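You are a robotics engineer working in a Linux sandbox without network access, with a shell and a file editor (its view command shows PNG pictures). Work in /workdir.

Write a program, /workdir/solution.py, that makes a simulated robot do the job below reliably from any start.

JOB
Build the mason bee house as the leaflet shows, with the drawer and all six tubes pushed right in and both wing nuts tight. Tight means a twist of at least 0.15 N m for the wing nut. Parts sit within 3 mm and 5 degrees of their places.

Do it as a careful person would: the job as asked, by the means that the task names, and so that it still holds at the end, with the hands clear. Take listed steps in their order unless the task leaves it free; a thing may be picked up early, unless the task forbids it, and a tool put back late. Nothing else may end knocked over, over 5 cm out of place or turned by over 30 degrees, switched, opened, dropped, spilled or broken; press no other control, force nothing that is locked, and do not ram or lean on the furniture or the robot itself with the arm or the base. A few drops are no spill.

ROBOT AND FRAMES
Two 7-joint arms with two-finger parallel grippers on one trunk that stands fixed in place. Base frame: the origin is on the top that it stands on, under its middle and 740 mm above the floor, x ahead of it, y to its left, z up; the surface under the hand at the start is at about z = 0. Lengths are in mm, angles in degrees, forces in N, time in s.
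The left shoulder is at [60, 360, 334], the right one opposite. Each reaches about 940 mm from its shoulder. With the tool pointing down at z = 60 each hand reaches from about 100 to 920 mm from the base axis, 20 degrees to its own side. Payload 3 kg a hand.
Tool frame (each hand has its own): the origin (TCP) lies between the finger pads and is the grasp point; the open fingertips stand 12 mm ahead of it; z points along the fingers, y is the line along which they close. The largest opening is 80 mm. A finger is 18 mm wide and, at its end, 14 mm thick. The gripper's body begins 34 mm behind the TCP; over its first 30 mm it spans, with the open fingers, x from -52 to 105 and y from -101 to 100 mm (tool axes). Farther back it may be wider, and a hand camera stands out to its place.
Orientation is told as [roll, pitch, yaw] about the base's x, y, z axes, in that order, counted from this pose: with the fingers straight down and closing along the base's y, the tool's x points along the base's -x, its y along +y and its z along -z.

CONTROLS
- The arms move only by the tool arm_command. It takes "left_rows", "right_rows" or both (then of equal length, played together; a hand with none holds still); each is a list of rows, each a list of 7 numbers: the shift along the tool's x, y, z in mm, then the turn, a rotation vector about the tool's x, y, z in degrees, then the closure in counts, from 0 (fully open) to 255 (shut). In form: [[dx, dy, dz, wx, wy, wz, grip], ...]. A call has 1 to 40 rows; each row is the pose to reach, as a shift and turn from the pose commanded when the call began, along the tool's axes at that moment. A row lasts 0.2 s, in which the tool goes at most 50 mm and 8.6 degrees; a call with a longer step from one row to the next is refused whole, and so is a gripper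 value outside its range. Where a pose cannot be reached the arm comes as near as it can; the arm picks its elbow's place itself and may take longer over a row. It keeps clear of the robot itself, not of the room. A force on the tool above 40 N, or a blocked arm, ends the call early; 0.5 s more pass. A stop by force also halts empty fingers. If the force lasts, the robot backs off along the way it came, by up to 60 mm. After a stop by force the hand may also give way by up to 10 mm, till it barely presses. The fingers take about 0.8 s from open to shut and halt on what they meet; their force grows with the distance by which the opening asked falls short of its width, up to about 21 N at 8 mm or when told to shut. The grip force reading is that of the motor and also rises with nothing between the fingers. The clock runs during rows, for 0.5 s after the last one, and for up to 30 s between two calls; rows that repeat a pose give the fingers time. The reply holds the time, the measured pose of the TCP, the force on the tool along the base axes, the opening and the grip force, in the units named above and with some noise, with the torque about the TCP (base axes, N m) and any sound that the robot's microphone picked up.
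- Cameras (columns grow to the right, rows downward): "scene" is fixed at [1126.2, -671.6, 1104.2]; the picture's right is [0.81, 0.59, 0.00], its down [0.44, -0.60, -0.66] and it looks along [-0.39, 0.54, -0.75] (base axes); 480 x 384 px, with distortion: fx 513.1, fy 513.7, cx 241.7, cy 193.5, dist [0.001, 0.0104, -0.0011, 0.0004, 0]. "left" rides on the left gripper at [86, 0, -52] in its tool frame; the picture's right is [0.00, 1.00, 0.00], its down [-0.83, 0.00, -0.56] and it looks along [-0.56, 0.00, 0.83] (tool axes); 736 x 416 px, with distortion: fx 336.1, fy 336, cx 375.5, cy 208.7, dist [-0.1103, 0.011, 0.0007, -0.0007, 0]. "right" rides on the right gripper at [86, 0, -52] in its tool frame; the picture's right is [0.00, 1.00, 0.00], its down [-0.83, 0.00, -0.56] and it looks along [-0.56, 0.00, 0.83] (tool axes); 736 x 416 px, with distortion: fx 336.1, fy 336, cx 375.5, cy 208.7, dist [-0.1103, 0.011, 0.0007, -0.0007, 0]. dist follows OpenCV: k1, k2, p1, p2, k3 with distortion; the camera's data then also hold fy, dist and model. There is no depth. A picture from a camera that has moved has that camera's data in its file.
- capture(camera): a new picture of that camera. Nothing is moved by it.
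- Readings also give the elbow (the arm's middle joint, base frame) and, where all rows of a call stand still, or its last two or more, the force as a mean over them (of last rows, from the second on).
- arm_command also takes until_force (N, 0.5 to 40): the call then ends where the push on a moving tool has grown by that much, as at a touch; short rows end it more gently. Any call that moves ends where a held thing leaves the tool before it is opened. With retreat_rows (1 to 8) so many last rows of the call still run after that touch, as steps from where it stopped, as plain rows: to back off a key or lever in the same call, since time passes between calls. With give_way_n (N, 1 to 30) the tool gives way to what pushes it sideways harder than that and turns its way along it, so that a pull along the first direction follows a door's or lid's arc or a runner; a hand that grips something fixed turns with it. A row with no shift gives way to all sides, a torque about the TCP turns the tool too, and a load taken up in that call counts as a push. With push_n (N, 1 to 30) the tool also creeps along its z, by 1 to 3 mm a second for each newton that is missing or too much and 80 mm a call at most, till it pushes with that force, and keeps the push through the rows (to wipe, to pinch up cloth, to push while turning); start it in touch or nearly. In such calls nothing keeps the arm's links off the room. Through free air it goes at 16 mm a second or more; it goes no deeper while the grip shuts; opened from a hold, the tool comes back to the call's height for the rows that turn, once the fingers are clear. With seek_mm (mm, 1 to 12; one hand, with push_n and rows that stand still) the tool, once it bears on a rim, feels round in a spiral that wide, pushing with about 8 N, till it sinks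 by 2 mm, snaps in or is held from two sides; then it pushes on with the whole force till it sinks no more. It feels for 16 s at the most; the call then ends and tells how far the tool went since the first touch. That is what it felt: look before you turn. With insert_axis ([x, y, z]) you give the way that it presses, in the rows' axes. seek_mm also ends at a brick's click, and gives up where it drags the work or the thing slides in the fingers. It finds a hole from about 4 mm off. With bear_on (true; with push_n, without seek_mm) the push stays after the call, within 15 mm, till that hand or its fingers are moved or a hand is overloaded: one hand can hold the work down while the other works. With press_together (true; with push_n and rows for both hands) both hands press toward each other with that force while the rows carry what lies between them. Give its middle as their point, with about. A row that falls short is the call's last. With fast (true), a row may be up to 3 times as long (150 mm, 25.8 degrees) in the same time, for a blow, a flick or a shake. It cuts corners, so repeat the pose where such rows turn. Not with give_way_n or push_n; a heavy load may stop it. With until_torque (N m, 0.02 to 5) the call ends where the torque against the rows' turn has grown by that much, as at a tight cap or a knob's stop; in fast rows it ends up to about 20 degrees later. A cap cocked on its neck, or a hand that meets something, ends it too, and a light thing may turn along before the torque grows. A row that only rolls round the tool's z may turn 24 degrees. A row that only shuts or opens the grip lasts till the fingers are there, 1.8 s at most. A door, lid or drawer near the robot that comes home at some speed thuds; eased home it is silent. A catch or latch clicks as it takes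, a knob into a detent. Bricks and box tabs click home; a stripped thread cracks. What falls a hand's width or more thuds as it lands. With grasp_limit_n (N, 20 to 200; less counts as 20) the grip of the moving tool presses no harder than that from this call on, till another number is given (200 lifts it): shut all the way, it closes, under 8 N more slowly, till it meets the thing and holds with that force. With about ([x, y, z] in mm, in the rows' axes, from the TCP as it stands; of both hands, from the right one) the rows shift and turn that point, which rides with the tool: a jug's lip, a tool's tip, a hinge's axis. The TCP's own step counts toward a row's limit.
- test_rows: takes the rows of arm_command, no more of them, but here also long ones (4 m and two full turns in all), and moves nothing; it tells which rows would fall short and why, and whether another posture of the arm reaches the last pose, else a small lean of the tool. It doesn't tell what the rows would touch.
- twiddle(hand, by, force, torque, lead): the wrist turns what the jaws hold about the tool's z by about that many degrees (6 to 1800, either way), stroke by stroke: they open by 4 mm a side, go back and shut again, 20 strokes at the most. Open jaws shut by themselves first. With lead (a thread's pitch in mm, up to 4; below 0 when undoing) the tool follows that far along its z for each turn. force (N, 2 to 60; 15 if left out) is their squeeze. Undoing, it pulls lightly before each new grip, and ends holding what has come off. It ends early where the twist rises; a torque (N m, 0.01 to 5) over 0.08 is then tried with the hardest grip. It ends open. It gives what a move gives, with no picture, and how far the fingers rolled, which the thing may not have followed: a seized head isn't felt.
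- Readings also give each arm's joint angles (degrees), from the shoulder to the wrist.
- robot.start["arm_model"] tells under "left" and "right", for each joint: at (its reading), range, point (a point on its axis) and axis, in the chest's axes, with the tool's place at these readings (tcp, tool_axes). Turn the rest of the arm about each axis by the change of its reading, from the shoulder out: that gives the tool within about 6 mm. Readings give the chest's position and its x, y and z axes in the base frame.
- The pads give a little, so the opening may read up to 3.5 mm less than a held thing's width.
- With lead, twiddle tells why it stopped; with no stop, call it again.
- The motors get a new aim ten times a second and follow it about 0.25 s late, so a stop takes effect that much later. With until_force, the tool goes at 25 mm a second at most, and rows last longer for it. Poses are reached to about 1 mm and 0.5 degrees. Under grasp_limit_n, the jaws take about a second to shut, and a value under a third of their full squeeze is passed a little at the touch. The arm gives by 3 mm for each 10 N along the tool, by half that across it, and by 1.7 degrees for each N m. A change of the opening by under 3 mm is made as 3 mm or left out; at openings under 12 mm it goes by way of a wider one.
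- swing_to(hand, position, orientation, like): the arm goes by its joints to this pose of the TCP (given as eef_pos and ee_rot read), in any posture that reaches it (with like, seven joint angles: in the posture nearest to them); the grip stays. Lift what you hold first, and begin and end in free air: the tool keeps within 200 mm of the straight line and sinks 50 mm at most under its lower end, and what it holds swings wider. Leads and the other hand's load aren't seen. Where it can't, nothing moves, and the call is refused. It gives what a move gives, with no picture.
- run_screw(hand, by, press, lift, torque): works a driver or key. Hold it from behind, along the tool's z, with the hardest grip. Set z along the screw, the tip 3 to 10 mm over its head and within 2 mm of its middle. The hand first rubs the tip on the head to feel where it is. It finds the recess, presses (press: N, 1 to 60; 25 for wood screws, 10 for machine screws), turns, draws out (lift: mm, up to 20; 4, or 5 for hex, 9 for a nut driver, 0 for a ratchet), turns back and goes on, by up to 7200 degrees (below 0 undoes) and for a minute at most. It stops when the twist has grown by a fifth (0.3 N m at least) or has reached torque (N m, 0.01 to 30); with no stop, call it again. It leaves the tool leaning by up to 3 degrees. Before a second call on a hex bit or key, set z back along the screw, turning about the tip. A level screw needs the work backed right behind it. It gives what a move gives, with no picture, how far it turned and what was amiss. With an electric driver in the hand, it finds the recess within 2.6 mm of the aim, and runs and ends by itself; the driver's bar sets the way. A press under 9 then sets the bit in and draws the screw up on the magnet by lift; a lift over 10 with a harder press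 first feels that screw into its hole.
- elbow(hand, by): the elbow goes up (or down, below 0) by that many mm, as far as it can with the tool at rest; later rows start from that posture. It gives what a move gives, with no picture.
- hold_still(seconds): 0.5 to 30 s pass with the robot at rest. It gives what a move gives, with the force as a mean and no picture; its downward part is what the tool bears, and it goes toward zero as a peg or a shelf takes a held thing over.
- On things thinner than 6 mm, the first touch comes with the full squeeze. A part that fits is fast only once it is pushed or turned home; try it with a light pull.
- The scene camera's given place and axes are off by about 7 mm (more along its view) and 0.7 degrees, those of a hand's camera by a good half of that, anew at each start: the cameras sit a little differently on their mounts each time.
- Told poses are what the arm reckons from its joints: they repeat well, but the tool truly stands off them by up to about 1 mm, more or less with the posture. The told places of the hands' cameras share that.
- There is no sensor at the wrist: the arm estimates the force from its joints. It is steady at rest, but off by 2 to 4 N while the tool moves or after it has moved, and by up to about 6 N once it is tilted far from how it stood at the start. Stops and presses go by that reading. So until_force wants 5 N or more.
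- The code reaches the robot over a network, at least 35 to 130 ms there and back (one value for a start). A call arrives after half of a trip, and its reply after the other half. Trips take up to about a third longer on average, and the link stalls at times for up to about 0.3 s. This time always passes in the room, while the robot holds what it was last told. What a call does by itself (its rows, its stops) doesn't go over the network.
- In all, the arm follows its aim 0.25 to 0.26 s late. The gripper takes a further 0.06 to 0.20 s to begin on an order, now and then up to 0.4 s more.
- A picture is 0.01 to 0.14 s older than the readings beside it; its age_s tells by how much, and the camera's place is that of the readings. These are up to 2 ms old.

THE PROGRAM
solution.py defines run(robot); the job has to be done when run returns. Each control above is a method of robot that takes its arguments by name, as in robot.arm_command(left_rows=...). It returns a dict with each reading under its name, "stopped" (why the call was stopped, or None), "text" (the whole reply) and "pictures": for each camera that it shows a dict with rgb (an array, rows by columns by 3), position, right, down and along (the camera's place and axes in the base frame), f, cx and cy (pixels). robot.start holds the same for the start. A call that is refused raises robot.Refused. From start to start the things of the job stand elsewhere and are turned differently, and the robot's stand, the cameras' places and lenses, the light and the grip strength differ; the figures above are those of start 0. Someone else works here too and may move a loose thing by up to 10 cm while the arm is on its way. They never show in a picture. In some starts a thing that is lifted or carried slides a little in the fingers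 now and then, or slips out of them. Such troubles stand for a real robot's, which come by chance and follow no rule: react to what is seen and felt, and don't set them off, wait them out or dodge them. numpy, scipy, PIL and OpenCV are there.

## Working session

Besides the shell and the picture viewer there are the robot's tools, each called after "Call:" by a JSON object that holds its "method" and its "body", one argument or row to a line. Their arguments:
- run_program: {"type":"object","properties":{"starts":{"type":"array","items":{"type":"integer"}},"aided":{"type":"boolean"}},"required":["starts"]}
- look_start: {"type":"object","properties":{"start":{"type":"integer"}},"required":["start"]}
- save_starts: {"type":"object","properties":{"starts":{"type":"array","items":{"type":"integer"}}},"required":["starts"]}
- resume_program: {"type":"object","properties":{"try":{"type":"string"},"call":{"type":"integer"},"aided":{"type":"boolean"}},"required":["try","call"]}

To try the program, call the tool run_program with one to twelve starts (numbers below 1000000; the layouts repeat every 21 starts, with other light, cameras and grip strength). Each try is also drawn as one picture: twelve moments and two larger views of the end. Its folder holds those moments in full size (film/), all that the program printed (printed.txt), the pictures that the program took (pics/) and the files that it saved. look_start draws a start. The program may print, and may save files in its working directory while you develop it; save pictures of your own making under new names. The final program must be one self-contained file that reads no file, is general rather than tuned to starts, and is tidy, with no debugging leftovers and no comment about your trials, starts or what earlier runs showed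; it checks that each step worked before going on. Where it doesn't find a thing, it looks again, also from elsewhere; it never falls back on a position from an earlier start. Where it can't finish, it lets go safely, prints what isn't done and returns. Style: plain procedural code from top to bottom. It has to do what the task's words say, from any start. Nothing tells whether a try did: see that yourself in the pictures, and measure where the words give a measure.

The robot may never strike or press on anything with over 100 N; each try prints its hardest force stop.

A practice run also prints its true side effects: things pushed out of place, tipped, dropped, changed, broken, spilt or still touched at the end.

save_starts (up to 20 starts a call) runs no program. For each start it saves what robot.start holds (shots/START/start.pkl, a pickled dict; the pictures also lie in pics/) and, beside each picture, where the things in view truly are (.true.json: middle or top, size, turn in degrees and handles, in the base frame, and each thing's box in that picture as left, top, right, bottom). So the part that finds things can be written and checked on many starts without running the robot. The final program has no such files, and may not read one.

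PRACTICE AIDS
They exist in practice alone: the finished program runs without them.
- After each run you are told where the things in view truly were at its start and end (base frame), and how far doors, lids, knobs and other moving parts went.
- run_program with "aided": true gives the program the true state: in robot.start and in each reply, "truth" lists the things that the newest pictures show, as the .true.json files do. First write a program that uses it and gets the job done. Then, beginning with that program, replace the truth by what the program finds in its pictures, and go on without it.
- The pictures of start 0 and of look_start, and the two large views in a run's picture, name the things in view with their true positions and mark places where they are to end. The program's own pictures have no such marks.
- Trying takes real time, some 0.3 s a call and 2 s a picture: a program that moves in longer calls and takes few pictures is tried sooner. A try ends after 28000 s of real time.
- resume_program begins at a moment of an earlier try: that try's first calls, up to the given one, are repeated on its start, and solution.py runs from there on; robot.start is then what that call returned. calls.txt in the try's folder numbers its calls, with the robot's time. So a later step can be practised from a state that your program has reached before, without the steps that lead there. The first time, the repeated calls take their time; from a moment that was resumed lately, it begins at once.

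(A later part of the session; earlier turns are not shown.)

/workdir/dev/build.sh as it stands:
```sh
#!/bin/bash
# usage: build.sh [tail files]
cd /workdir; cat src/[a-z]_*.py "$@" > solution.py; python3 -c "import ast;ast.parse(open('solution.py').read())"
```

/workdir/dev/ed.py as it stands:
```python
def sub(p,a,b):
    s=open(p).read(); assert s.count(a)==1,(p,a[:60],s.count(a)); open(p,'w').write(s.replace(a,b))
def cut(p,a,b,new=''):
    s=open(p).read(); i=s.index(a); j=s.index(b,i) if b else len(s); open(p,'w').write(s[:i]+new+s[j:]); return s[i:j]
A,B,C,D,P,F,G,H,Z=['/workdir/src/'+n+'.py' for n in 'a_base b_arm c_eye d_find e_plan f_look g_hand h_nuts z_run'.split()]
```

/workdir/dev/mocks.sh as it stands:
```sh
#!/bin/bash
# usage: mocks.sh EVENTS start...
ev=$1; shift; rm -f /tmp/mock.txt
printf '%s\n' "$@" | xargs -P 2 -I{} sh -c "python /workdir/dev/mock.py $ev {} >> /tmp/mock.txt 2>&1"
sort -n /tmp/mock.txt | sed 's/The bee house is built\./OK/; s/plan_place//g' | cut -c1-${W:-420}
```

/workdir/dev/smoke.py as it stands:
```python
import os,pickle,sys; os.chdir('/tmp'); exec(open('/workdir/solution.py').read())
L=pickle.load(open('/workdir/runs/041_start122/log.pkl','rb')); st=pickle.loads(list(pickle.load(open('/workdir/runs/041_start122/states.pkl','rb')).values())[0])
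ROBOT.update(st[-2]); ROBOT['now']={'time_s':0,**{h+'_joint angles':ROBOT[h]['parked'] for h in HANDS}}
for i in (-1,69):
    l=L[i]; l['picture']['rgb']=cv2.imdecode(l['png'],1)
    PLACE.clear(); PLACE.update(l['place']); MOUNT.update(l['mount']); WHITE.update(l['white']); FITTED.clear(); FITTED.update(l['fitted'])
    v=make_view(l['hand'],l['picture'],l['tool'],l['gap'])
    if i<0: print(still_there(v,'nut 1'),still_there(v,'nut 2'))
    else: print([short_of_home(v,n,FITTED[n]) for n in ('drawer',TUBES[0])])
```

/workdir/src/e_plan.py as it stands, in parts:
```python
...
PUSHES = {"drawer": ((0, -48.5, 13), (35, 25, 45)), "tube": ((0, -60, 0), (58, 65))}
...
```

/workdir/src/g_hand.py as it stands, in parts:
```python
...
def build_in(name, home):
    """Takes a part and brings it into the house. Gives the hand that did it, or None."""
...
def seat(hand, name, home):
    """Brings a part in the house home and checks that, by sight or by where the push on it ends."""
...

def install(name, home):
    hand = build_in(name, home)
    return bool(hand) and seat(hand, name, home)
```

```bash
cd /workdir && python - <<'E'
exec(open('/workdir/dev/ed.py').read())
cut(G,'def install(name, home):',None,'''def install(name, home):
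    """Builds a part in. One that is lowered in and doesn't seat is lifted out and brought once more."""
    for _ in range(1 if kind_of(name) in PUSHES else 2):
        hand = build_in(name, home)
        if hand is None:
            break
        if seat(hand, name, home):
            return True
    return False
''')
E
dev/build.sh dev/hooks.py dev/main.py && python dev/smoke.py >/dev/null && tail -n 3 runs/045_start16[367]/printed.txt; cp -r src /tmp/src_046; (W=700 nohup nice -n 19 dev/mocks.sh msn 1152 1154 1155 1156 1159 1161 1163 1166 1167 1135 1136 1137 > /tmp/mock_bg.txt 2>&1 &)
```

```text
==> runs/045_start163/printed.txt <==
built. cpu 132

==> runs/045_start166/printed.txt <==
built. cpu 113

==> runs/045_start167/printed.txt <==
built. cpu 148
```

Call:
{"method": "run_program", "body": {
  "starts": [168,171,173,174,175,176,178,180,182,183,184,185]
}}

```text
start 168: the program ran to its end; ended at 451 s after 306 calls; force stops 0; side effects: none; picture: runs/046_start168/film.png
truly, at the start (base frame, mm): bee house shell middle [527.0, 12.0, 78.0], turned -100.0 degrees; cocoon drawer middle [654.0, 249.0, 21.0], turned 93.0 degrees; nest block middle [381.0, -287.0, 49.0], turned 113.0 degrees; nest tube middle [633.0, -305.0, 22.0], turned 90.0 degrees; nest tube middle [633.0, -273.0, 22.0], turned 90.0 degrees; nest tube middle [633.0, -241.0, 22.0], turned 90.0 degrees; nest tube middle [633.0, -209.0, 22.0], turned 90.0 degrees; nest tube middle [633.0, -177.0, 22.0], turned 90.0 degrees; nest tube middle [633.0, -145.0, 22.0], turned 90.0 degrees; bird guard middle [595.0, 362.0, 52.0], turned 178.0 degrees; bee house roof middle [479.0, 241.0, 22.0], turned 88.0 degrees; wing nut middle [532.0, -121.0, 15.0], turned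 128.0 degrees; wing nut middle [368.0, -159.0, 7.0], turned 114.0 degrees; nest tube board middle [545.0, -225.0, 11.0], turned 90.0 degrees; bee roof board middle [541.0, 263.0, 13.0], turned 88.0 degrees; bee house leaflet middle [201.0, 73.0, 133.0], turned 94.0 degrees
truly, at the end (base frame, mm): bee house shell middle [554.0, 9.0, 78.0], turned 0.0 degrees; cocoon drawer middle [555.0, -43.0, 25.0], turned 0.0 degrees; nest block middle [554.0, 29.0, 90.0], turned 0.0 degrees; nest tube middle [700.0, -299.0, 18.0], turned 106.0 degrees; nest tube middle [633.0, -273.0, 22.0], turned 90.0 degrees; nest tube middle [633.0, -241.0, 22.0], turned 90.0 degrees; nest tube middle [633.0, -209.0, 22.0], turned 90.0 degrees; nest tube middle [633.0, -177.0, 22.0], turned 90.0 degrees; nest tube middle [633.0, -145.0, 22.0], turned 90.0 degrees; bird guard middle [595.0, 362.0, 52.0], turned 178.0 degrees; bee house roof middle [479.0, 241.0, 22.0], turned 88.0 degrees; wing nut middle [510.0, -166.0, 14.0], turned 29.0 degrees; wing nut middle [368.0, -159.0, 7.0], turned 114.0 degrees; kitchen scale middle [280.0, 750.0, 169.0], turned -90.0 degrees
Not done: tube 1, tube 2, tube 3, tube 4, tube 5, tube 6, guard, roof, nut 1, nut 2 cpu 53

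start 171: the program ran to its end; ended at 1578 s after 1051 calls; force stops 0; side effects: none; picture: runs/046_start171/film.png
truly, at the start (base frame, mm): bee house shell middle [476.0, 63.0, 78.0], turned 79.0 degrees; cocoon drawer middle [669.0, 228.0, 21.0], turned 138.0 degrees; nest block middle [399.0, -259.0, 50.0], turned -144.0 degrees; nest tube middle [633.0, -255.0, 22.0], turned 90.0 degrees; nest tube middle [633.0, -223.0, 22.0], turned 90.0 degrees; nest tube middle [633.0, -191.0, 22.0], turned 90.0 degrees; nest tube middle [633.0, -159.0, 22.0], turned 90.0 degrees; nest tube middle [633.0, -127.0, 22.0], turned 90.0 degrees; nest tube middle [633.0, -95.0, 22.0], turned 90.0 degrees; bird guard middle [592.0, 411.0, 52.0], turned 178.0 degrees; bee house roof middle [475.0, 291.0, 22.0], turned 88.0 degrees; wing nut middle [519.0, -94.0, 15.0], turned 140.0 degrees; wing nut middle [356.0, -114.0, 7.0], turned -173.0 degrees; nest tube board middle [545.0, -175.0, 11.0], turned 90.0 degrees; bee roof board middle [537.0, 313.0, 13.0], turned 88.0 degrees; bee house leaflet middle [182.0, 20.0, 133.0], turned 82.0 degrees
truly, at the end (base frame, mm): bee house shell middle [482.0, 43.0, 78.0], turned 14.0 degrees; cocoon drawer middle [495.0, -8.0, 25.0], turned 14.0 degrees; nest block middle [477.0, 63.0, 90.0], turned 14.0 degrees; nest tube middle [447.0, 41.0, 65.0], turned 14.0 degrees; nest tube middle [481.0, 49.0, 65.0], turned 14.0 degrees; nest tube middle [514.0, 58.0, 65.0], turned 14.0 degrees; nest tube middle [447.0, 41.0, 95.0], turned 14.0 degrees; nest tube middle [514.0, 57.0, 95.0], turned 13.0 degrees; bird guard middle [500.0, -26.0, 92.0], turned 14.0 degrees; bee house roof middle [483.0, 37.0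, 150.0], turned 14.0 degrees; wing nut middle [418.0, 21.0, 155.0], turned 145.0 degrees; wing nut middle [549.0, 54.0, 155.0], turned 82.0 degrees; kitchen scale middle [280.0, 800.0, 169.0], turned -90.0 degrees
truly, parts that move: kitchen scale tare button slides from 0 (shut) to 2 (open) mm: -0 at the start, -0 to -0 on the way, -0 at the end
built. cpu 122

start 173: the program ran to its end; ended at 1660 s after 1087 calls; force stops 0; side effects: none; picture: runs/046_start173/film.png
truly, at the start (base frame, mm): bee house shell middle [468.0, 43.0, 78.0], turned -105.0 degrees; cocoon drawer middle [629.0, 288.0, 21.0], turned -62.0 degrees; nest block middle [373.0, -244.0, 49.0], turned -112.0 degrees; nest tube middle [633.0, -255.0, 22.0], turned 90.0 degrees; nest tube middle [633.0, -223.0, 22.0], turned 90.0 degrees; nest tube middle [633.0, -191.0, 22.0], turned 90.0 degrees; nest tube middle [633.0, -159.0, 22.0], turned 90.0 degrees; nest tube middle [633.0, -127.0, 22.0], turned 90.0 degrees; nest tube middle [633.0, -95.0, 22.0], turned 90.0 degrees; bird guard middle [559.0, 409.0, 52.0], turned 180.0 degrees; bee house roof middle [448.0, 284.0, 22.0], turned 90.0 degrees; wing nut middle [500.0, -105.0, 16.0], turned 90.0 degrees; nest tube board middle [545.0, -175.0, 11.0], turned 90.0 degrees; bee roof board middle [509.0, 309.0, 13.0], turned 90.0 degrees
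truly, at the end (base frame, mm): bee house shell middle [528.0, 40.0, 78.0], turned -2.0 degrees; cocoon drawer middle [526.0, -12.0, 25.0], turned -2.0 degrees; nest block middle [528.0, 61.0, 90.0], turned -2.0 degrees; nest tube middle [493.0, 48.0, 65.0], turned -2.0 degrees; nest tube middle [527.0, 47.0, 65.0], turned -2.0 degrees; nest tube middle [561.0, 46.0, 65.0], turned -2.0 degrees; nest tube middle [493.0, 48.0, 95.0], turned -2.0 degrees; nest tube middle [526.0, 47.0, 95.0], turned -2.0 degrees; nest tube middle [561.0, 46.0, 95.0], turned -2.0 degrees; bird guard middle [526.0, -31.0, 92.0], turned 178.0 degrees; bee house roof middle [529.0, 36.0, 150.0], turned -2.0 degrees; wing nut middle [460.0, 37.0, 155.0], turned 145.0 degrees; wing nut middle [596.0, 33.0, 155.0], turned -55.0 degrees
built. cpu 121

start 174: the program ran to its end; ended at 1615 s after 1088 calls; force stops 0; side effects: none; picture: runs/046_start174/film.png
truly, at the start (base frame, mm): bee house shell middle [499.0, -98.0, 78.0], turned 98.0 degrees; cocoon drawer middle [638.0, 121.0, 21.0], turned 83.0 degrees; nest block middle [410.0, -411.0, 50.0], turned 3.0 degrees; nest tube middle [633.0, -405.0, 22.0], turned 90.0 degrees; nest tube middle [633.0, -373.0, 22.0], turned 90.0 degrees; nest tube middle [633.0, -341.0, 22.0], turned 90.0 degrees; nest tube middle [633.0, -309.0, 22.0], turned 90.0 degrees; nest tube middle [633.0, -277.0, 22.0], turned 90.0 degrees; nest tube middle [633.0, -245.0, 22.0], turned 90.0 degrees; bird guard middle [602.0, 262.0, 52.0], turned 173.0 degrees; bee house roof middle [476.0, 153.0, 22.0], turned 83.0 degrees; wing nut middle [509.0, -224.0, 15.0], turned -27.0 degrees; wing nut middle [384.0, -248.0, 7.0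], turned 137.0 degrees; bee roof board middle [540.0, 169.0, 13.0], turned 83.0 degrees; nest tube board middle [545.0, -325.0, 11.0], turned 90.0 degrees
truly, at the end (base frame, mm): bee house shell middle [505.0, -54.0, 78.0], turned -33.0 degrees; cocoon drawer middle [475.0, -99.0, 25.0], turned -33.0 degrees; nest block middle [516.0, -37.0, 90.0], turned -33.0 degrees; nest tube middle [479.0, -30.0, 65.0], turned -33.0 degrees; nest tube middle [508.0, -48.0, 65.0], turned -33.0 degrees; nest tube middle [537.0, -68.0, 65.0], turned -33.0 degrees; bird guard middle [466.0, -114.0, 92.0], turned -33.0 degrees; bee house roof middle [503.0, -58.0, 150.0], turned -33.0 degrees; wing nut middle [560.0, -95.0, 155.0], turned -71.0 degrees; wing nut middle [445.0, -22.0, 155.0], turned -68.0 degrees; kitchen scale middle [280.0, 650.0, 169.0], turned -90.0 degrees
truly, parts that move: kitchen scale tare button slides from 0 (shut) to 2 (open) mm: -0 at the start, -0 to -0 on the way, -0 at the end
built. cpu 127

start 175: the program ran to its end; ended at 1566 s after 1071 calls; force stops 0; side effects: none; picture: runs/046_start175/film.png
truly, at the start (base frame, mm): bee house shell middle [469.0, -31.0, 78.0], turned 84.0 degrees; cocoon drawer middle [677.0, 115.0, 21.0], turned -175.0 degrees; nest block middle [396.0, -355.0, 50.0], turned 81.0 degrees; nest tube middle [633.0, -355.0, 22.0], turned 90.0 degrees; nest tube middle [633.0, -323.0, 22.0], turned 90.0 degrees; nest tube middle [633.0, -291.0, 22.0], turned 90.0 degrees; nest tube middle [633.0, -259.0, 22.0], turned 90.0 degrees; nest tube middle [633.0, -227.0, 22.0], turned 90.0 degrees; nest tube middle [633.0, -195.0, 22.0], turned 90.0 degrees; bird guard middle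 [613.0, 306.0, 52.0], turned 176.0 degrees; bee house roof middle [495.0, 188.0, 22.0], turned 86.0 degrees; wing nut middle [515.0, -148.0, 7.0], turned 122.0 degrees; wing nut middle [345.0, -202.0, 7.0], turned -170.0 degrees; bee roof board middle [557.0, 209.0, 13.0], turned 86.0 degrees; nest tube board middle [545.0, -275.0, 11.0], turned 90.0 degrees; bee house leaflet middle [202.0, -33.0, 133.0], turned 89.0 degrees
truly, at the end (base frame, mm): bee house shell middle [469.0, -56.0, 78.0], turned 15.0 degrees; cocoon drawer middle [482.0, -107.0, 25.0], turned 15.0 degrees; bird guard middle [488.0, -125.0, 92.0], turned 15.0 degrees; bee house roof middle [471.0, -62.0, 150.0], turned 15.0 degrees; wing nut middle [536.0, -44.0, 155.0], turned 81.0 degrees; wing nut middle [405.0, -78.0, 155.0], turned -13.0 degrees; kitchen scale middle [280.0, 700.0, 169.0], turned -90.0 degrees
truly, parts that move: kitchen scale tare button slides from 0 (shut) to 2 (open) mm: -0 at the start, -0 to -0 on the way, -0 at the end
built. cpu 107

start 176: the program ran to its end; ended at 1361 s after 947 calls; force stops 0; side effects: none; picture: runs/046_start176/film.png
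truly, at the start (base frame, mm): bee house shell middle [504.0, -31.0, 78.0], turned -73.0 degrees; cocoon drawer middle [670.0, 199.0, 21.0], turned -97.0 degrees; nest block middle [371.0, -350.0, 48.0], turned -77.0 degrees; nest tube middle [633.0, -355.0, 22.0], turned 90.0 degrees; nest tube middle [633.0, -323.0, 22.0], turned 90.0 degrees; nest tube middle [633.0, -291.0, 22.0], turned 90.0 degrees; nest tube middle [633.0, -259.0, 22.0], turned 90.0 degrees; nest tube middle [633.0, -227.0, 22.0], turned 90.0 degrees; nest tube middle [633.0, -195.0, 22.0], turned 90.0 degrees; bird guard middle [578.0, 313.0, 52.0], turned 177.0 degrees; bee house roof middle [460.0, 195.0, 22.0], turned 87.0 degrees; wing nut middle [478.0, -180.0, 15.0], turned -44.0 degrees; wing nut middle [350.0, -179.0, 7.0], turned -39.0 degrees; nest tube board middle [545.0, -275.0, 11.0], turned 90.0 degrees; bee roof board middle [522.0, 216.0, 13.0], turned 87.0 degrees
truly, at the end (base frame, mm): bee house shell middle [490.0, -33.0, 78.0], turned 48.0 degrees; cocoon drawer middle [529.0, -70.0, 25.0], turned 48.0 degrees; nest block middle [476.0, -19.0, 90.0], turned 48.0 degrees; nest tube middle [463.0, -55.0, 65.0], turned 48.0 degrees; nest tube middle [486.0, -29.0, 65.0], turned 48.0 degrees; nest tube middle [510.0, -3.0, 65.0], turned 48.0 degrees; bird guard middle [543.0, -81.0, 92.0], turned 48.0 degrees; bee house roof middle [496.0, -37.0, 150.0], turned 48.0 degrees; wing nut middle [540.0, 13.0, 155.0], turned 87.0 degrees; wing nut middle [449.0, -87.0, 159.0], turned 25.0 degrees; kitchen scale middle [280.0, 700.0, 169.0], turned -90.0 degrees
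truly, parts that move: kitchen scale tare button slides from 0 (shut) to 2 (open) mm: -0 at the start, -0 to -0 on the way, -0 at the end
built. cpu 104

start 178: the program ran to its end; ended at 2035 s after 1304 calls; force stops 1, the hardest at 40 N; side effects: none; picture: runs/046_start178/film.png
truly, at the start (base frame, mm): bee house shell middle [478.0, -36.0, 78.0], turned 93.0 degrees; cocoon drawer middle [665.0, 136.0, 21.0], turned -109.0 degrees; nest block middle [399.0, -319.0, 50.0], turned -56.0 degrees; nest tube middle [633.0, -355.0, 22.0], turned 90.0 degrees; nest tube middle [633.0, -323.0, 22.0], turned 90.0 degrees; nest tube middle [633.0, -291.0, 22.0], turned 90.0 degrees; nest tube middle [633.0, -259.0, 22.0], turned 90.0 degrees; nest tube middle [633.0, -227.0, 22.0], turned 90.0 degrees; nest tube middle [633.0, -195.0, 22.0], turned 90.0 degrees; bird guard middle [595.0, 310.0, 52.0], turned 180.0 degrees; bee house roof middle [484.0, 185.0, 22.0], turned 90.0 degrees; wing nut middle [550.0, -142.0, 7.0], turned 7.0 degrees; wing nut middle [406.0, -196.0, 15.0], turned -39.0 degrees; nest tube board middle [545.0, -275.0, 11.0], turned 90.0 degrees; bee roof board middle [545.0, 210.0, 13.0], turned 90.0 degrees
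truly, at the end (base frame, mm): bee house shell middle [445.0, -20.0, 78.0], turned 14.0 degrees; cocoon drawer middle [457.0, -71.0, 25.0], turned 14.0 degrees; nest block middle [440.0, -1.0, 90.0], turned 14.0 degrees; nest tube middle [410.0, -23.0, 65.0], turned 14.0 degrees; nest tube middle [444.0, -15.0, 65.0], turned 14.0 degrees; nest tube middle [477.0, -6.0, 65.0], turned 14.0 degrees; bird guard middle [463.0, -90.0, 92.0], turned -166.0 degrees; bee house roof middle [447.0, -25.0, 150.0], turned 14.0 degrees; wing nut middle [512.0, -9.0, 155.0], turned -101.0 degrees; wing nut middle [380.0, -42.0, 155.0], turned -18.0 degrees; kitchen scale middle [280.0, 700.0, 169.0], turned -90.0 degrees
truly, parts that move: kitchen scale tare button slides from 0 (shut) to 2 (open) mm: -0 at the start, -0 to -0 on the way, -0 at the end
built. cpu 208

start 180: the program ran to its end; ended at 1868 s after 1209 calls; force stops 0; side effects: none; picture: runs/046_start180/film.png
truly, at the start (base frame, mm): bee house shell middle [474.0, 60.0, 78.0], turned 90.0 degrees; cocoon drawer middle [622.0, 214.0, 21.0], turned -86.0 degrees; nest block middle [430.0, -203.0, 50.0], turned 90.0 degrees; nest tube middle [633.0, -255.0, 22.0], turned 90.0 degrees; nest tube middle [633.0, -223.0, 22.0], turned 90.0 degrees; nest tube middle [633.0, -191.0, 22.0], turned 90.0 degrees; nest tube middle [633.0, -159.0, 22.0], turned 90.0 degrees; nest tube middle [633.0, -127.0, 22.0], turned 90.0 degrees; nest tube middle [633.0, -95.0, 22.0], turned 90.0 degrees; bird guard middle [554.0, 407.0, 52.0], turned 179.0 degrees; bee house roof middle [442.0, 284.0, 22.0], turned 89.0 degrees; wing nut middle [527.0, -55.0, 7.0], turned 118.0 degrees;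 wing nut middle [443.0, -94.0, 15.0], turned -123.0 degrees; nest tube board middle [545.0, -175.0, 11.0], turned 90.0 degrees; bee roof board middle [503.0, 308.0, 13.0], turned 89.0 degrees
truly, at the end (base frame, mm): bee house shell middle [481.0, 45.0, 78.0], turned -1.0 degrees; cocoon drawer middle [479.0, -8.0, 25.0], turned -1.0 degrees; nest block middle [481.0, 65.0, 90.0], turned -1.0 degrees; nest tube middle [446.0, 52.0, 65.0], turned -1.0 degrees; nest tube middle [480.0, 51.0, 65.0], turned -1.0 degrees; nest tube middle [515.0, 50.0, 65.0], turned -1.0 degrees; nest tube middle [447.0, 52.0, 95.0], turned -1.0 degrees; nest tube middle [482.0, 51.0, 95.0], turned -1.0 degrees; nest tube middle [515.0, 50.0, 95.0], turned -2.0 degrees; bird guard middle [480.0, -27.0, 92.0], turned 179.0 degrees; bee house roof middle [482.0, 40.0, 150.0], turned -1.0 degrees; wing nut middle [549.0, 38.0, 155.0], turned 90.0 degrees; wing nut middle [413.0, 41.0, 155.0], turned -69.0 degrees
truly, parts that move: kitchen scale tare button slides from 0 (shut) to 2 (open) mm: -0 at the start, -0 to -0 on the way, -0 at the end
built. cpu 209

start 182: the program ran to its end; ended at 1960 s after 1210 calls; force stops 1, the hardest at 40 N; side effects: none; picture: runs/046_start182/film.png
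truly, at the start (base frame, mm): bee house shell middle [492.0, 62.0, 78.0], turned -154.0 degrees; cocoon drawer middle [649.0, 275.0, 21.0], turned 90.0 degrees; nest block middle [412.0, -190.0, 50.0], turned 7.0 degrees; nest tube middle [633.0, -255.0, 22.0], turned 90.0 degrees; nest tube middle [633.0, -223.0, 22.0], turned 90.0 degrees; nest tube middle [633.0, -191.0, 22.0], turned 90.0 degrees; nest tube middle [633.0, -159.0, 22.0], turned 90.0 degrees; nest tube middle [633.0, -127.0, 22.0], turned 90.0 degrees; nest tube middle [633.0, -95.0, 22.0], turned 90.0 degrees; bird guard middle [595.0, 410.0, 52.0], turned -180.0 degrees; bee house roof middle [484.0, 285.0, 22.0], turned 90.0 degrees; wing nut middle [516.0, -78.0, 15.0], turned -73.0 degrees; wing nut middle [330.0, -79.0, 7.0], turned -107.0 degrees; bee roof board middle [545.0, 310.0, 13.0], turned 90.0 degrees; nest tube board middle [545.0, -175.0, 11.0], turned 90.0 degrees; bee house leaflet middle [187.0, -13.0, 133.0], turned 92.0 degrees
truly, at the end (base frame, mm): bee house shell middle [549.0, 44.0, 78.0], turned 17.0 degrees; cocoon drawer middle [563.0, -6.0, 25.0], turned 17.0 degrees; nest block middle [543.0, 64.0, 90.0], turned 17.0 degrees; nest tube middle [547.0, 50.0, 65.0], turned 17.0 degrees; nest tube middle [580.0, 60.0, 65.0], turned 17.0 degrees; bird guard middle [570.0, -25.0, 92.0], turned -163.0 degrees; bee house roof middle [552.0, 39.0, 150.0], turned 17.0 degrees; wing nut middle [616.0, 59.0, 155.0], turned -28.0 degrees; wing nut middle [486.0, 19.0, 155.0], turned -23.0 degrees
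truly, parts that move: kitchen scale tare button slides from 0 (shut) to 2 (open) mm: -0 at the start, -0 to -0 on the way, -0 at the end
built. cpu 207

start 183: the program ran to its end; ended at 1690 s after 1078 calls; force stops 0; side effects: none; picture: runs/046_start183/film.png
truly, at the start (base frame, mm): bee house shell middle [467.0, -57.0, 78.0], turned 7.0 degrees; cocoon drawer middle [645.0, 129.0, 21.0], turned -168.0 degrees; nest block middle [429.0, -313.0, 50.0], turned 144.0 degrees; nest tube middle [633.0, -355.0, 22.0], turned 90.0 degrees; nest tube middle [633.0, -323.0, 22.0], turned 90.0 degrees; nest tube middle [633.0, -291.0, 22.0], turned 90.0 degrees; nest tube middle [633.0, -259.0, 22.0], turned 90.0 degrees; nest tube middle [633.0, -227.0, 22.0], turned 90.0 degrees; nest tube middle [633.0, -195.0, 22.0], turned 90.0 degrees; bird guard middle [580.0, 314.0, 52.0], turned 178.0 degrees; bee house roof middle [464.0, 194.0, 22.0], turned 88.0 degrees; wing nut middle [525.0, -192.0, 15.0], turned 10.0 degrees; wing nut middle [350.0, -187.0, 7.0], turned 163.0 degrees; bee roof board middle [526.0, 216.0, 13.0], turned 88.0 degrees; nest tube board middle [545.0, -275.0, 11.0], turned 90.0 degrees
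truly, at the end (base frame, mm): bee house shell middle [582.0, -55.0, 78.0], turned 16.0 degrees; cocoon drawer middle [597.0, -106.0, 25.0], turned 16.0 degrees; bird guard middle [602.0, -124.0, 92.0], turned 16.0 degrees; bee house roof middle [584.0, -59.0, 150.0], turned 16.0 degrees; wing nut middle [518.0, -79.0, 155.0], turned -18.0 degrees; wing nut middle [649.0, -41.0, 155.0], turned -12.0 degrees; kitchen scale middle [280.0, 700.0, 169.0], turned -90.0 degrees
truly, parts that move: kitchen scale tare button slides from 0 (shut) to 2 (open) mm: -0 at the start, -0 to -0 on the way, -0 at the end
built. cpu 116

start 184: the program ran to its end; ended at 1536 s after 1035 calls; force stops 0; side effects: none; picture: runs/046_start184/film.png
truly, at the start (base frame, mm): bee house shell middle [514.0, -22.0, 78.0], turned 84.0 degrees; cocoon drawer middle [650.0, 168.0, 21.0], turned 103.0 degrees; nest block middle [379.0, -349.0, 49.0], turned 10.0 degrees; nest tube middle [633.0, -355.0, 22.0], turned 90.0 degrees; nest tube middle [633.0, -323.0, 22.0], turned 90.0 degrees; nest tube middle [633.0, -291.0, 22.0], turned 90.0 degrees; nest tube middle [633.0, -259.0, 22.0], turned 90.0 degrees; nest tube middle [633.0, -227.0, 22.0], turned 90.0 degrees; nest tube middle [633.0, -195.0, 22.0], turned 90.0 degrees; bird guard middle [586.0, 310.0, 52.0], turned 176.0 degrees; bee house roof middle [466.0, 193.0, 22.0], turned 86.0 degrees; wing nut middle [550.0, -144.0, 7.0], turned 55.0 degrees; wing nut middle [407.0, -201.0, 15.0], turned 28.0 degrees; bee roof board middle [529.0, 214.0, 13.0], turned 86.0 degrees; nest tube board middle [545.0, -275.0, 11.0], turned 90.0 degrees; bee house leaflet middle [187.0, 9.0, 133.0],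 turned 83.0 degrees
truly, at the end (base frame, mm): bee house shell middle [495.0, -5.0, 78.0], turned 69.0 degrees; cocoon drawer middle [544.0, -25.0, 25.0], turned 69.0 degrees; nest block middle [476.0, 2.0, 90.0], turned 69.0 degrees; nest tube middle [477.0, -35.0, 65.0], turned 69.0 degrees; nest tube middle [490.0, -3.0, 65.0], turned 69.0 degrees; nest tube middle [502.0, 29.0, 65.0], turned 69.0 degrees; bird guard middle [562.0, -30.0, 92.0], turned 69.0 degrees; bee house roof middle [500.0, -6.0, 150.0], turned 69.0 degrees; wing nut middle [525.0, 56.0, 155.0], turned 98.0 degrees; wing nut middle [476.0, -71.0, 155.0], turned 85.0 degrees; kitchen scale middle [280.0, 700.0, 169.0], turned -90.0 degrees
truly, parts that move: kitchen scale tare button slides from 0 (shut) to 2 (open) mm: -0 at the start, -0 to -0 on the way, -0 at the end
built. cpu 136

start 185: the program ran to its end; ended at 1537 s after 993 calls; force stops 0; side effects: none; picture: runs/046_start185/film.png
truly, at the start (base frame, mm): bee house shell middle [520.0, 59.0, 78.0], turned -158.0 degrees; cocoon drawer middle [673.0, 315.0, 21.0], turned -101.0 degrees; nest block middle [421.0, -231.0, 50.0], turned -41.0 degrees; nest tube middle [633.0, -255.0, 22.0], turned 90.0 degrees; nest tube middle [633.0, -223.0, 22.0], turned 90.0 degrees; nest tube middle [633.0, -191.0, 22.0], turned 90.0 degrees; nest tube middle [633.0, -159.0, 22.0], turned 90.0 degrees; nest tube middle [633.0, -127.0, 22.0], turned 90.0 degrees; nest tube middle [633.0, -95.0, 22.0], turned 90.0 degrees; bird guard middle [595.0, 410.0, 52.0], turned 180.0 degrees; bee house roof middle [484.0, 285.0, 22.0], turned 90.0 degrees; wing nut middle [501.0, -78.0, 15.0], turned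 68.0 degrees; wing nut middle [430.0, -105.0, 16.0], turned 90.0 degrees; bee roof board middle [545.0, 310.0, 13.0], turned 90.0 degrees; nest tube board middle [545.0, -175.0, 11.0], turned 90.0 degrees; bee house leaflet middle [172.0, -47.0, 133.0], turned 89.0 degrees
truly, at the end (base frame, mm): bee house shell middle [536.0, 43.0, 78.0], turned -1.0 degrees; cocoon drawer middle [534.0, -9.0, 25.0], turned -1.0 degrees; nest block middle [535.0, 64.0, 90.0], turned -1.0 degrees; nest tube middle [501.0, 50.0, 65.0], turned -1.0 degrees; nest tube middle [536.0, 50.0, 65.0], turned -1.0 degrees; nest tube middle [569.0, 49.0, 65.0], turned -1.0 degrees; bird guard middle [535.0, -27.0, 92.0], turned 179.0 degrees; bee house roof middle [536.0, 38.0, 150.0], turned -1.0 degrees; wing nut middle [604.0, 36.0, 155.0], turned 135.0 degrees; wing nut middle [468.0, 39.0, 155.0], turned 123.0 degrees; kitchen scale middle [280.0, 800.0, 169.0], turned -90.0 degrees
built. cpu 103
```

```bash
cd /workdir; cat /tmp/mock_bg.txt | cut -c1-500; grep -n "MARK block" runs/046_start168/full.txt; sed -n '/MARK block/,$p' runs/046_start168/full.txt | cut -c1-150
```

```text
1135/9 OK c1214 137s end(435,-34,17) | (nut 1)(413,-189,-91); (nut 2)(515,-173,-19); (shell)(485,-57,15); *tube 6 to (588,-91,-10); travel(right) failed in line_up; line_up(right,tube 6) failed; (tube 6)None; (shell)None14s; (shell)(465,-17,15)18s; (shell)(453,-18,15)9s; (tube 6)(632,-195,90); (nut 1)(429,-206,-62); (roof)None; (shell)(448,-18,17); *nut 1 to (446,-288,81); *nut 2 to (566,-147,98); *nut 1 to (543,-115,-81); (nut 1)None; (roof)(390,-24,17); (nut 1)(566,-122,-82); *nut 1 to (377,88
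1136/10  c125 12s end(485,-57,15) | }, **options): File "/workdir/src/b_arm.py", line 167, in order ROBOT["now"] = getattr(ROBOT["robot"], control)(**arguments) File "/workdir/dev/mock.py", line 103, in arm_command sync(); return readings(s.event(h)) File "/workdir/dev/mock.py", line 71, in event assert drop(n,TRUE[n],40,rng); return 'left the tool' AssertionError; (nut 2)None; (nut 2)(516,-173,5); (shell)(485,-57,15)
1137/11 OK c1019 82s end(589,107,2) | (drawer)(641,274,-90); (shell)(533,60,105); (shell)(533,43,0); *nut 2 to (520,-132,176); (nut 2)(514,-158,146); !body right take; *nut 2 to (359,122,-137); (nut 2)None; (roof)(581,54,2); (nut 2)(393,131,-137); !body left take; *nut 2 to (596,-45,-42); (nut 2)None; (roof)(589,101,2); (nut 2)None; (nut 2)(547,-90,-42); travel(right) failed in steady
1152/5  c131 12s end(531,42,-0) | }, **options): File "/workdir/src/b_arm.py", line 167, in order ROBOT["now"] = getattr(ROBOT["robot"], control)(**arguments) File "/workdir/dev/mock.py", line 103, in arm_command sync(); return readings(s.event(h)) File "/workdir/dev/mock.py", line 71, in event assert drop(n,TRUE[n],40,rng); return 'left the tool' AssertionError; (shell)(514,59,-105); (shell)(531,42,-0)
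1154/7  c138 15s end(469,-57,15) | , like=joints.tolist()) File "/workdir/src/b_arm.py", line 167, in order ROBOT["now"] = getattr(ROBOT["robot"], control)(**arguments) File "/workdir/dev/mock.py", line 81, in swing_to return readings(s.event(hand)) File "/workdir/dev/mock.py", line 71, in event assert drop(n,TRUE[n],40,rng); return 'left the tool' AssertionError; (nut 1)None; (nut 1)(499,-207,121); (nut 1)(499,-224,121); (shell)(469,-57,15)
1155/8 OK c949 65s end(476,-29,62) | (shell)(497,-40,60)9s; *roof to (496,204,90); *tube 2 to (629,-131,83); travel(right) failed in line_up; line_up(right,tube 2) failed; (tube 2)(632,-324,90); (nut 2)(476,-190,-45); lost roof; take(left,roof) failed; *nut 1 to (673,3,26); (nut 1)(681,-3,56); *nut 1 to (371,-177,114); (nut 1)(408,-190,114); *nut 1 to (489,-251,52)
1156/9  c521 32s end(519,-37,-0) | , like=joints.tolist()) File "/workdir/src/b_arm.py", line 167, in order ROBOT["now"] = getattr(ROBOT["robot"], control)(**arguments) File "/workdir/dev/mock.py", line 81, in swing_to return readings(s.event(hand)) File "/workdir/dev/mock.py", line 71, in event assert drop(n,TRUE[n],40,rng); return 'left the tool' AssertionError; (nut 2)(515,-173,-18); *drawer to (628,-51,64); travel(left) failed in line_up; line_up(left,drawer) failed; (shell)(519,-57,-0)8s; *
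1159/12 OK c867 111s end(460,95,2) | (nut 2)None; (nut 2)(646,-23,148)39s; (nut 2)None; (nut 2)(646,-23,148); (shell)(480,59,105); *nut 2 to (570,-34,-173); *drawer to (650,69,101); travel(left) failed in line_up; line_up(left,drawer) failed; (shell)(497,42,-0); *roof to (489,297,91); *tube 6 to (537,-136,-10); travel(right) failed in line_up; line_up(right,tube 6) failed; (tube 6)(632,-127,-90); (nut 1)(442,-107,-63); (nut 2)(646,-23,118); lost nut 2; take(right,nut 2) failed; move(nut 2,right)
1161/14  c595 113s end(503,63,2) | hand) File "/workdir/dev/mock.py", line 31, in watch d=distances(apply(t,HAND_SKIN)).min() File "/workdir/src/b_arm.py", line 111, in distances close = (np.maximum(model["low"] - local, local - model["high"]).max(1) < nearest).nonzero()[0] File "/workdir/dev/mock.py", line 5, in late def late(*a): raise TimeoutError TimeoutError; (shell)(487,60,105); (shell)(504,43,-0); *tube 5 to (558,-149,-16); travel(right) failed in line_up; line_up(right,tube 5) failed; (t
1163/16 OK c1106 166s end(460,8,85) | (nut 2)None; (nut 2)(510,-190,57); (nut 2)(510,-190,27); (shell)None23s; (block)(468,-318,-0); *block to (457,-327,-1); lost block; take(right,block) failed; move(block,right) failed; *nut 2 to (507,-214,-173); (shell)(507,-11,72); (shell)(493,-14,59); (roof)None; (shell)(468,-10,58); (nut 2)(510,-224,-143); *nut 2 to (355,-74,-135); (nut 2)None; (roof)(522,-13,70); (nut 2)None; (nut 2)(391,-122,-75)8s; (nut 2)(408,-190,-75); *nut 2 to (454,-135,1); lost nut
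1166/19  c394 19s end(481,-37,12) | , like=joints.tolist()) File "/workdir/src/b_arm.py", line 167, in order ROBOT["now"] = getattr(ROBOT["robot"], control)(**arguments) File "/workdir/dev/mock.py", line 81, in swing_to return readings(s.event(hand)) File "/workdir/dev/mock.py", line 71, in event assert drop(n,TRUE[n],40,rng); return 'left the tool' AssertionError; (shell)(485,-40,75); (shell)(485,-57,15); *tube 6 to (543,-232,4); travel(right) failed in line_up; line_up(right,tube 6) failed; (t
1167/20  c149 24s end(531,-57,-0) | , like=joints.tolist()) File "/workdir/src/b_arm.py", line 167, in order ROBOT["now"] = getattr(ROBOT["robot"], control)(**arguments) File "/workdir/dev/mock.py", line 81, in swing_to return readings(s.event(hand)) File "/workdir/dev/mock.py", line 71, in event assert drop(n,TRUE[n],40,rng); return 'left the tool' AssertionError; (nut 1)None8s; (nut 1)(408,-207,86); (nut 1)(425,-207,56); (shell)(531,-57,-0)
52:MARK block call=236 t=346.4
MARK block call=236 t=346.4
  v33 tube 1 (-0.5,-1.1,-0.0|-0.0 0.0 0.1) 0.82
  v34 held tube 1 (0.1,1.5,-0.0|0.0 -0.0 -0.3) 0.98
  STOP c252 right [693.8, -305.5, 231.0] F[-1.4, 0.9, 1.7]  the held thing left the tool; the
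travel(right) -> False c252
line_up(right,tube 1) -> False c252
bring(right,tube 1) -> False c252
DROPPED tube 1 (633.0,-305.5,8.0|0.0 0.0 89.9) 253
fell_in(right,tube 1) -> False c253
find(tube 1) -> False c263
find(tube 1) -> False c306
find_again(tube 1) -> False c306
```

```bash
cd /workdir && sed -n '/MARK roof/,$p' runs/046_start176/full.txt | cut -c1-130 | awk '/roll/{n++; if(n>400) next} {print}' | grep -v "^  v[0-9]* roof" | head -n 150
```

```text
MARK roof call=580 t=778.2
  v83-84 nut 1 r25 (355.7,-172.8,6.9|90.0 0.0 -36.9) 0.33 0.67
find_again(nut 1) -> True c591
  v85-85 nut 1 r7 (355.9,-172.2,6.9|90.0 0.0 -36.0) 0.42 0.59
  v85 nut 1 (-0.1,0.0,-0.6|0.0 0.9 0.0) 0.59
  STOP c603 right [348.7, -182.4, 12.4] F[-0.3, 0.2, 2.4]  the force on the tool changed by 
stand_up(nut 1) -> False c620
  v87-88 nut 1 r25 (525.7,-127.8,146.9|0.0 0.0 149.4) 0.65 0.85
find_again(nut 1) -> True c627
  v89-89 nut 1 r7 (526.0,-128.1,146.2|0.0 0.0 149.3) 0.52 0.89
  v89 nut 1 (-0.4,0.0,-0.7|0.0 0.0 -0.0) 0.89
  v90 held nut 1 (-0.0,-0.1,0.0|-0.0 0.0 -0.1) 0.70
  STOP c649 left [600.4, -13.7, 160.0] F[-1.9, 0.4, -1.2]  the force on the tool changed by 
steady left True c650
  v91 held nut 1 (-0.0,-0.0,-0.0|0.0 0.0 0.0) 0.73
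  STOP c665 right [465.2, -102.7, 169.0] F[-1.4, 1.0, 0.5]  the force on the tool changed by 
   roll 180  z169.0 T0.08 gap 12.5 
set_on(right) -> True c667
  v92-93 nut 1 r3 (464.8,-102.2,153.6|0.0 0.0 120.6) 0.41 0.55
seen_on(right,nut 1) -> True c673
   roll 6  z165.7 T-0.07 gap 12.5 
   roll 174  z165.7 T0.01 gap 12.5 
   roll 6  z166.1 T-0.00 gap 14.2 
   roll 174  z165.9 T0.04 gap 14.2 
   roll 6  z165.2 T0.07 gap 12.2 
   roll 174  z164.8 T0.16 gap 12.2 
   roll 6  z163.8 T0.09 gap 11.9 
   roll 174  z163.8 T0.08 gap 11.9 
   roll 6  z163.9 T0.11 gap 11.9 
   roll 174  z164.2 T0.02 gap 11.9 
   roll 6  z163.5 T-0.00 gap 11.6 
   roll 174  z163.7 T0.00 gap 11.6 
   roll 6  z162.7 T0.07 gap 11.6 
  STOP c721 right [464.3, -101.3, 162.9] F[1.1, 3.6, 0.0]  the torque grew by the amount ask
   roll 174 STOP z162.9 T0.09 gap 11.6 
   roll 6  z162.6 T0.15 gap 11.6 
   roll 6  z162.7 T0.11 gap 11.6 
   roll 6  z162.8 T0.00 gap 11.6 
   roll 6  z162.8 T-0.03 gap 11.6 
   roll 6  z162.6 T0.06 gap 11.6 
  STOP c727 right [464.2, -101.2, 162.6] F[0.5, 2.1, -0.2]  the torque grew by the amount ask
   roll 109 STOP z162.6 T0.01 gap 11.6 
   roll 6  z162.7 T0.71 gap 11.9 
   roll 6  z162.7 T0.82 gap 11.9 
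  v94-95 nut 1 r3 (463.6,-100.6,146.9|0.0 0.0 37.1) 0.47 0.68
seen_on(right,nut 1) -> True c736
turn_down(right,nut 1) -> True c736
MARK nut 1 call=743 t=1035.3
  v97-98 nut 2 r25 (476.9,-184.8,8.0|0.0 0.0 41.4) 0.52 0.83
find_again(nut 2) -> True c752
plan_place nut 2 (476.9,-184.8,8.0|0.0 0.0 41.4) -> (476.0,-206.8,8.0|0.0 0.0 41.4) right lift 10 2s
  v99-99 nut 2 r7 (477.5,-184.3,8.0|0.0 0.0 42.5) 0.42 0.63
  v99 nut 2 (0.7,-0.1,0.0|0.0 0.0 1.0) 0.63
  v100-100 nut 2 r7 (475.0,-207.0,8.0|0.0 0.0 41.8) 0.52 0.64
  v100 nut 2 (-0.9,0.5,0.0|0.0 0.0 0.3) 0.64
move(nut 2,right) -> True c773
  v101-101 nut 2 r7 (474.8,-206.6,8.0|0.0 0.0 42.9) 0.54 0.83
  v101 nut 2 (0.2,0.4,0.0|0.0 0.0 1.1) 0.83
stand_up(nut 2) -> False c799
  v103-104 nut 2 r25 (523.8,-132.5,146.8|0.0 0.0 54.0) 0.61 0.90
find_again(nut 2) -> True c806
  v105-105 nut 2 r7 (522.8,-133.2,146.5|0.0 0.0 54.2) 0.54 0.93
  v105 nut 2 (-1.2,0.4,-0.3|0.0 0.0 0.2) 0.93
  v106 held nut 2 (-0.1,-0.8,0.4|0.0 0.0 0.2) 0.76
  STOP c829 right [524.9, -144.4, 161.2] F[1.5, 2.6, 2.0]  the force on the tool changed by 
steady right True c830
  v107 held nut 2 (-0.0,0.1,-0.0|0.0 0.0 -0.4) 0.79
   roll 180  z165.7 T0.21 gap 12.5 
set_on(left) -> True c847
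  v108-109 nut 2 r3 (539.1,13.2,152.7|0.0 0.0 -45.5) 0.58 0.85
seen_on(left,nut 2) -> True c853
   roll 6  z167.2 T0.09 gap 12.5 
   roll 174  z166.7 T0.04 gap 12.5 
   roll 6  z166.5 T0.13 gap 12.5 
   roll 174  z166.1 T0.09 gap 12.5 
   roll 6  z166.1 T0.20 gap 12.5 
   roll 174  z165.4 T0.02 gap 12.5 
   roll 6  z165.2 T0.04 gap 12.5 
   roll 174  z164.7 T0.06 gap 12.5 
   roll 6  z164.8 T0.20 gap 12.5 
   roll 174  z164.3 T0.10 gap 12.5 
   roll 6  z164.5 T0.08 gap 12.5 
   roll 174  z164.0 T0.03 gap 12.5 
   roll 6  z164.9 T0.14 gap 12.2 
   roll 174  z164.3 T0.09 gap 12.2 
   roll 6  z163.3 T0.16 gap 12.5 
   roll 174  z162.7 T0.21 gap 12.5 
   roll 6  z162.8 T-0.02 gap 12.5 
   roll 174  z162.1 T0.18 gap 12.5 
   roll 6  z163.4 T0.11 gap 12.2 
   roll 173  z162.9 T0.11 gap 12.2 
   roll 6  z163.3 T0.05 gap 12.2 
   roll 174  z163.0 T0.04 gap 12.2 
   roll 6  z162.6 T0.21 gap 12.2 
  STOP c931 left [540.0, 13.9, 162.6] F[0.6, 2.2, 0.4]  the torque grew by the amount ask
   roll 174 STOP z162.6 T-0.07 gap 11.6 
   roll 6  z162.8 T0.84 gap 11.9 
   roll 6  z162.5 T0.52 gap 11.9 
  v110-111 nut 2 r3 (539.5,12.8,147.0|0.0 0.0 -90.9) 0.44 0.80
seen_on(left,nut 2) -> True c940
turn_down(left,nut 2) -> True c940
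MARK nut 2 call=946 t=1356.6
```

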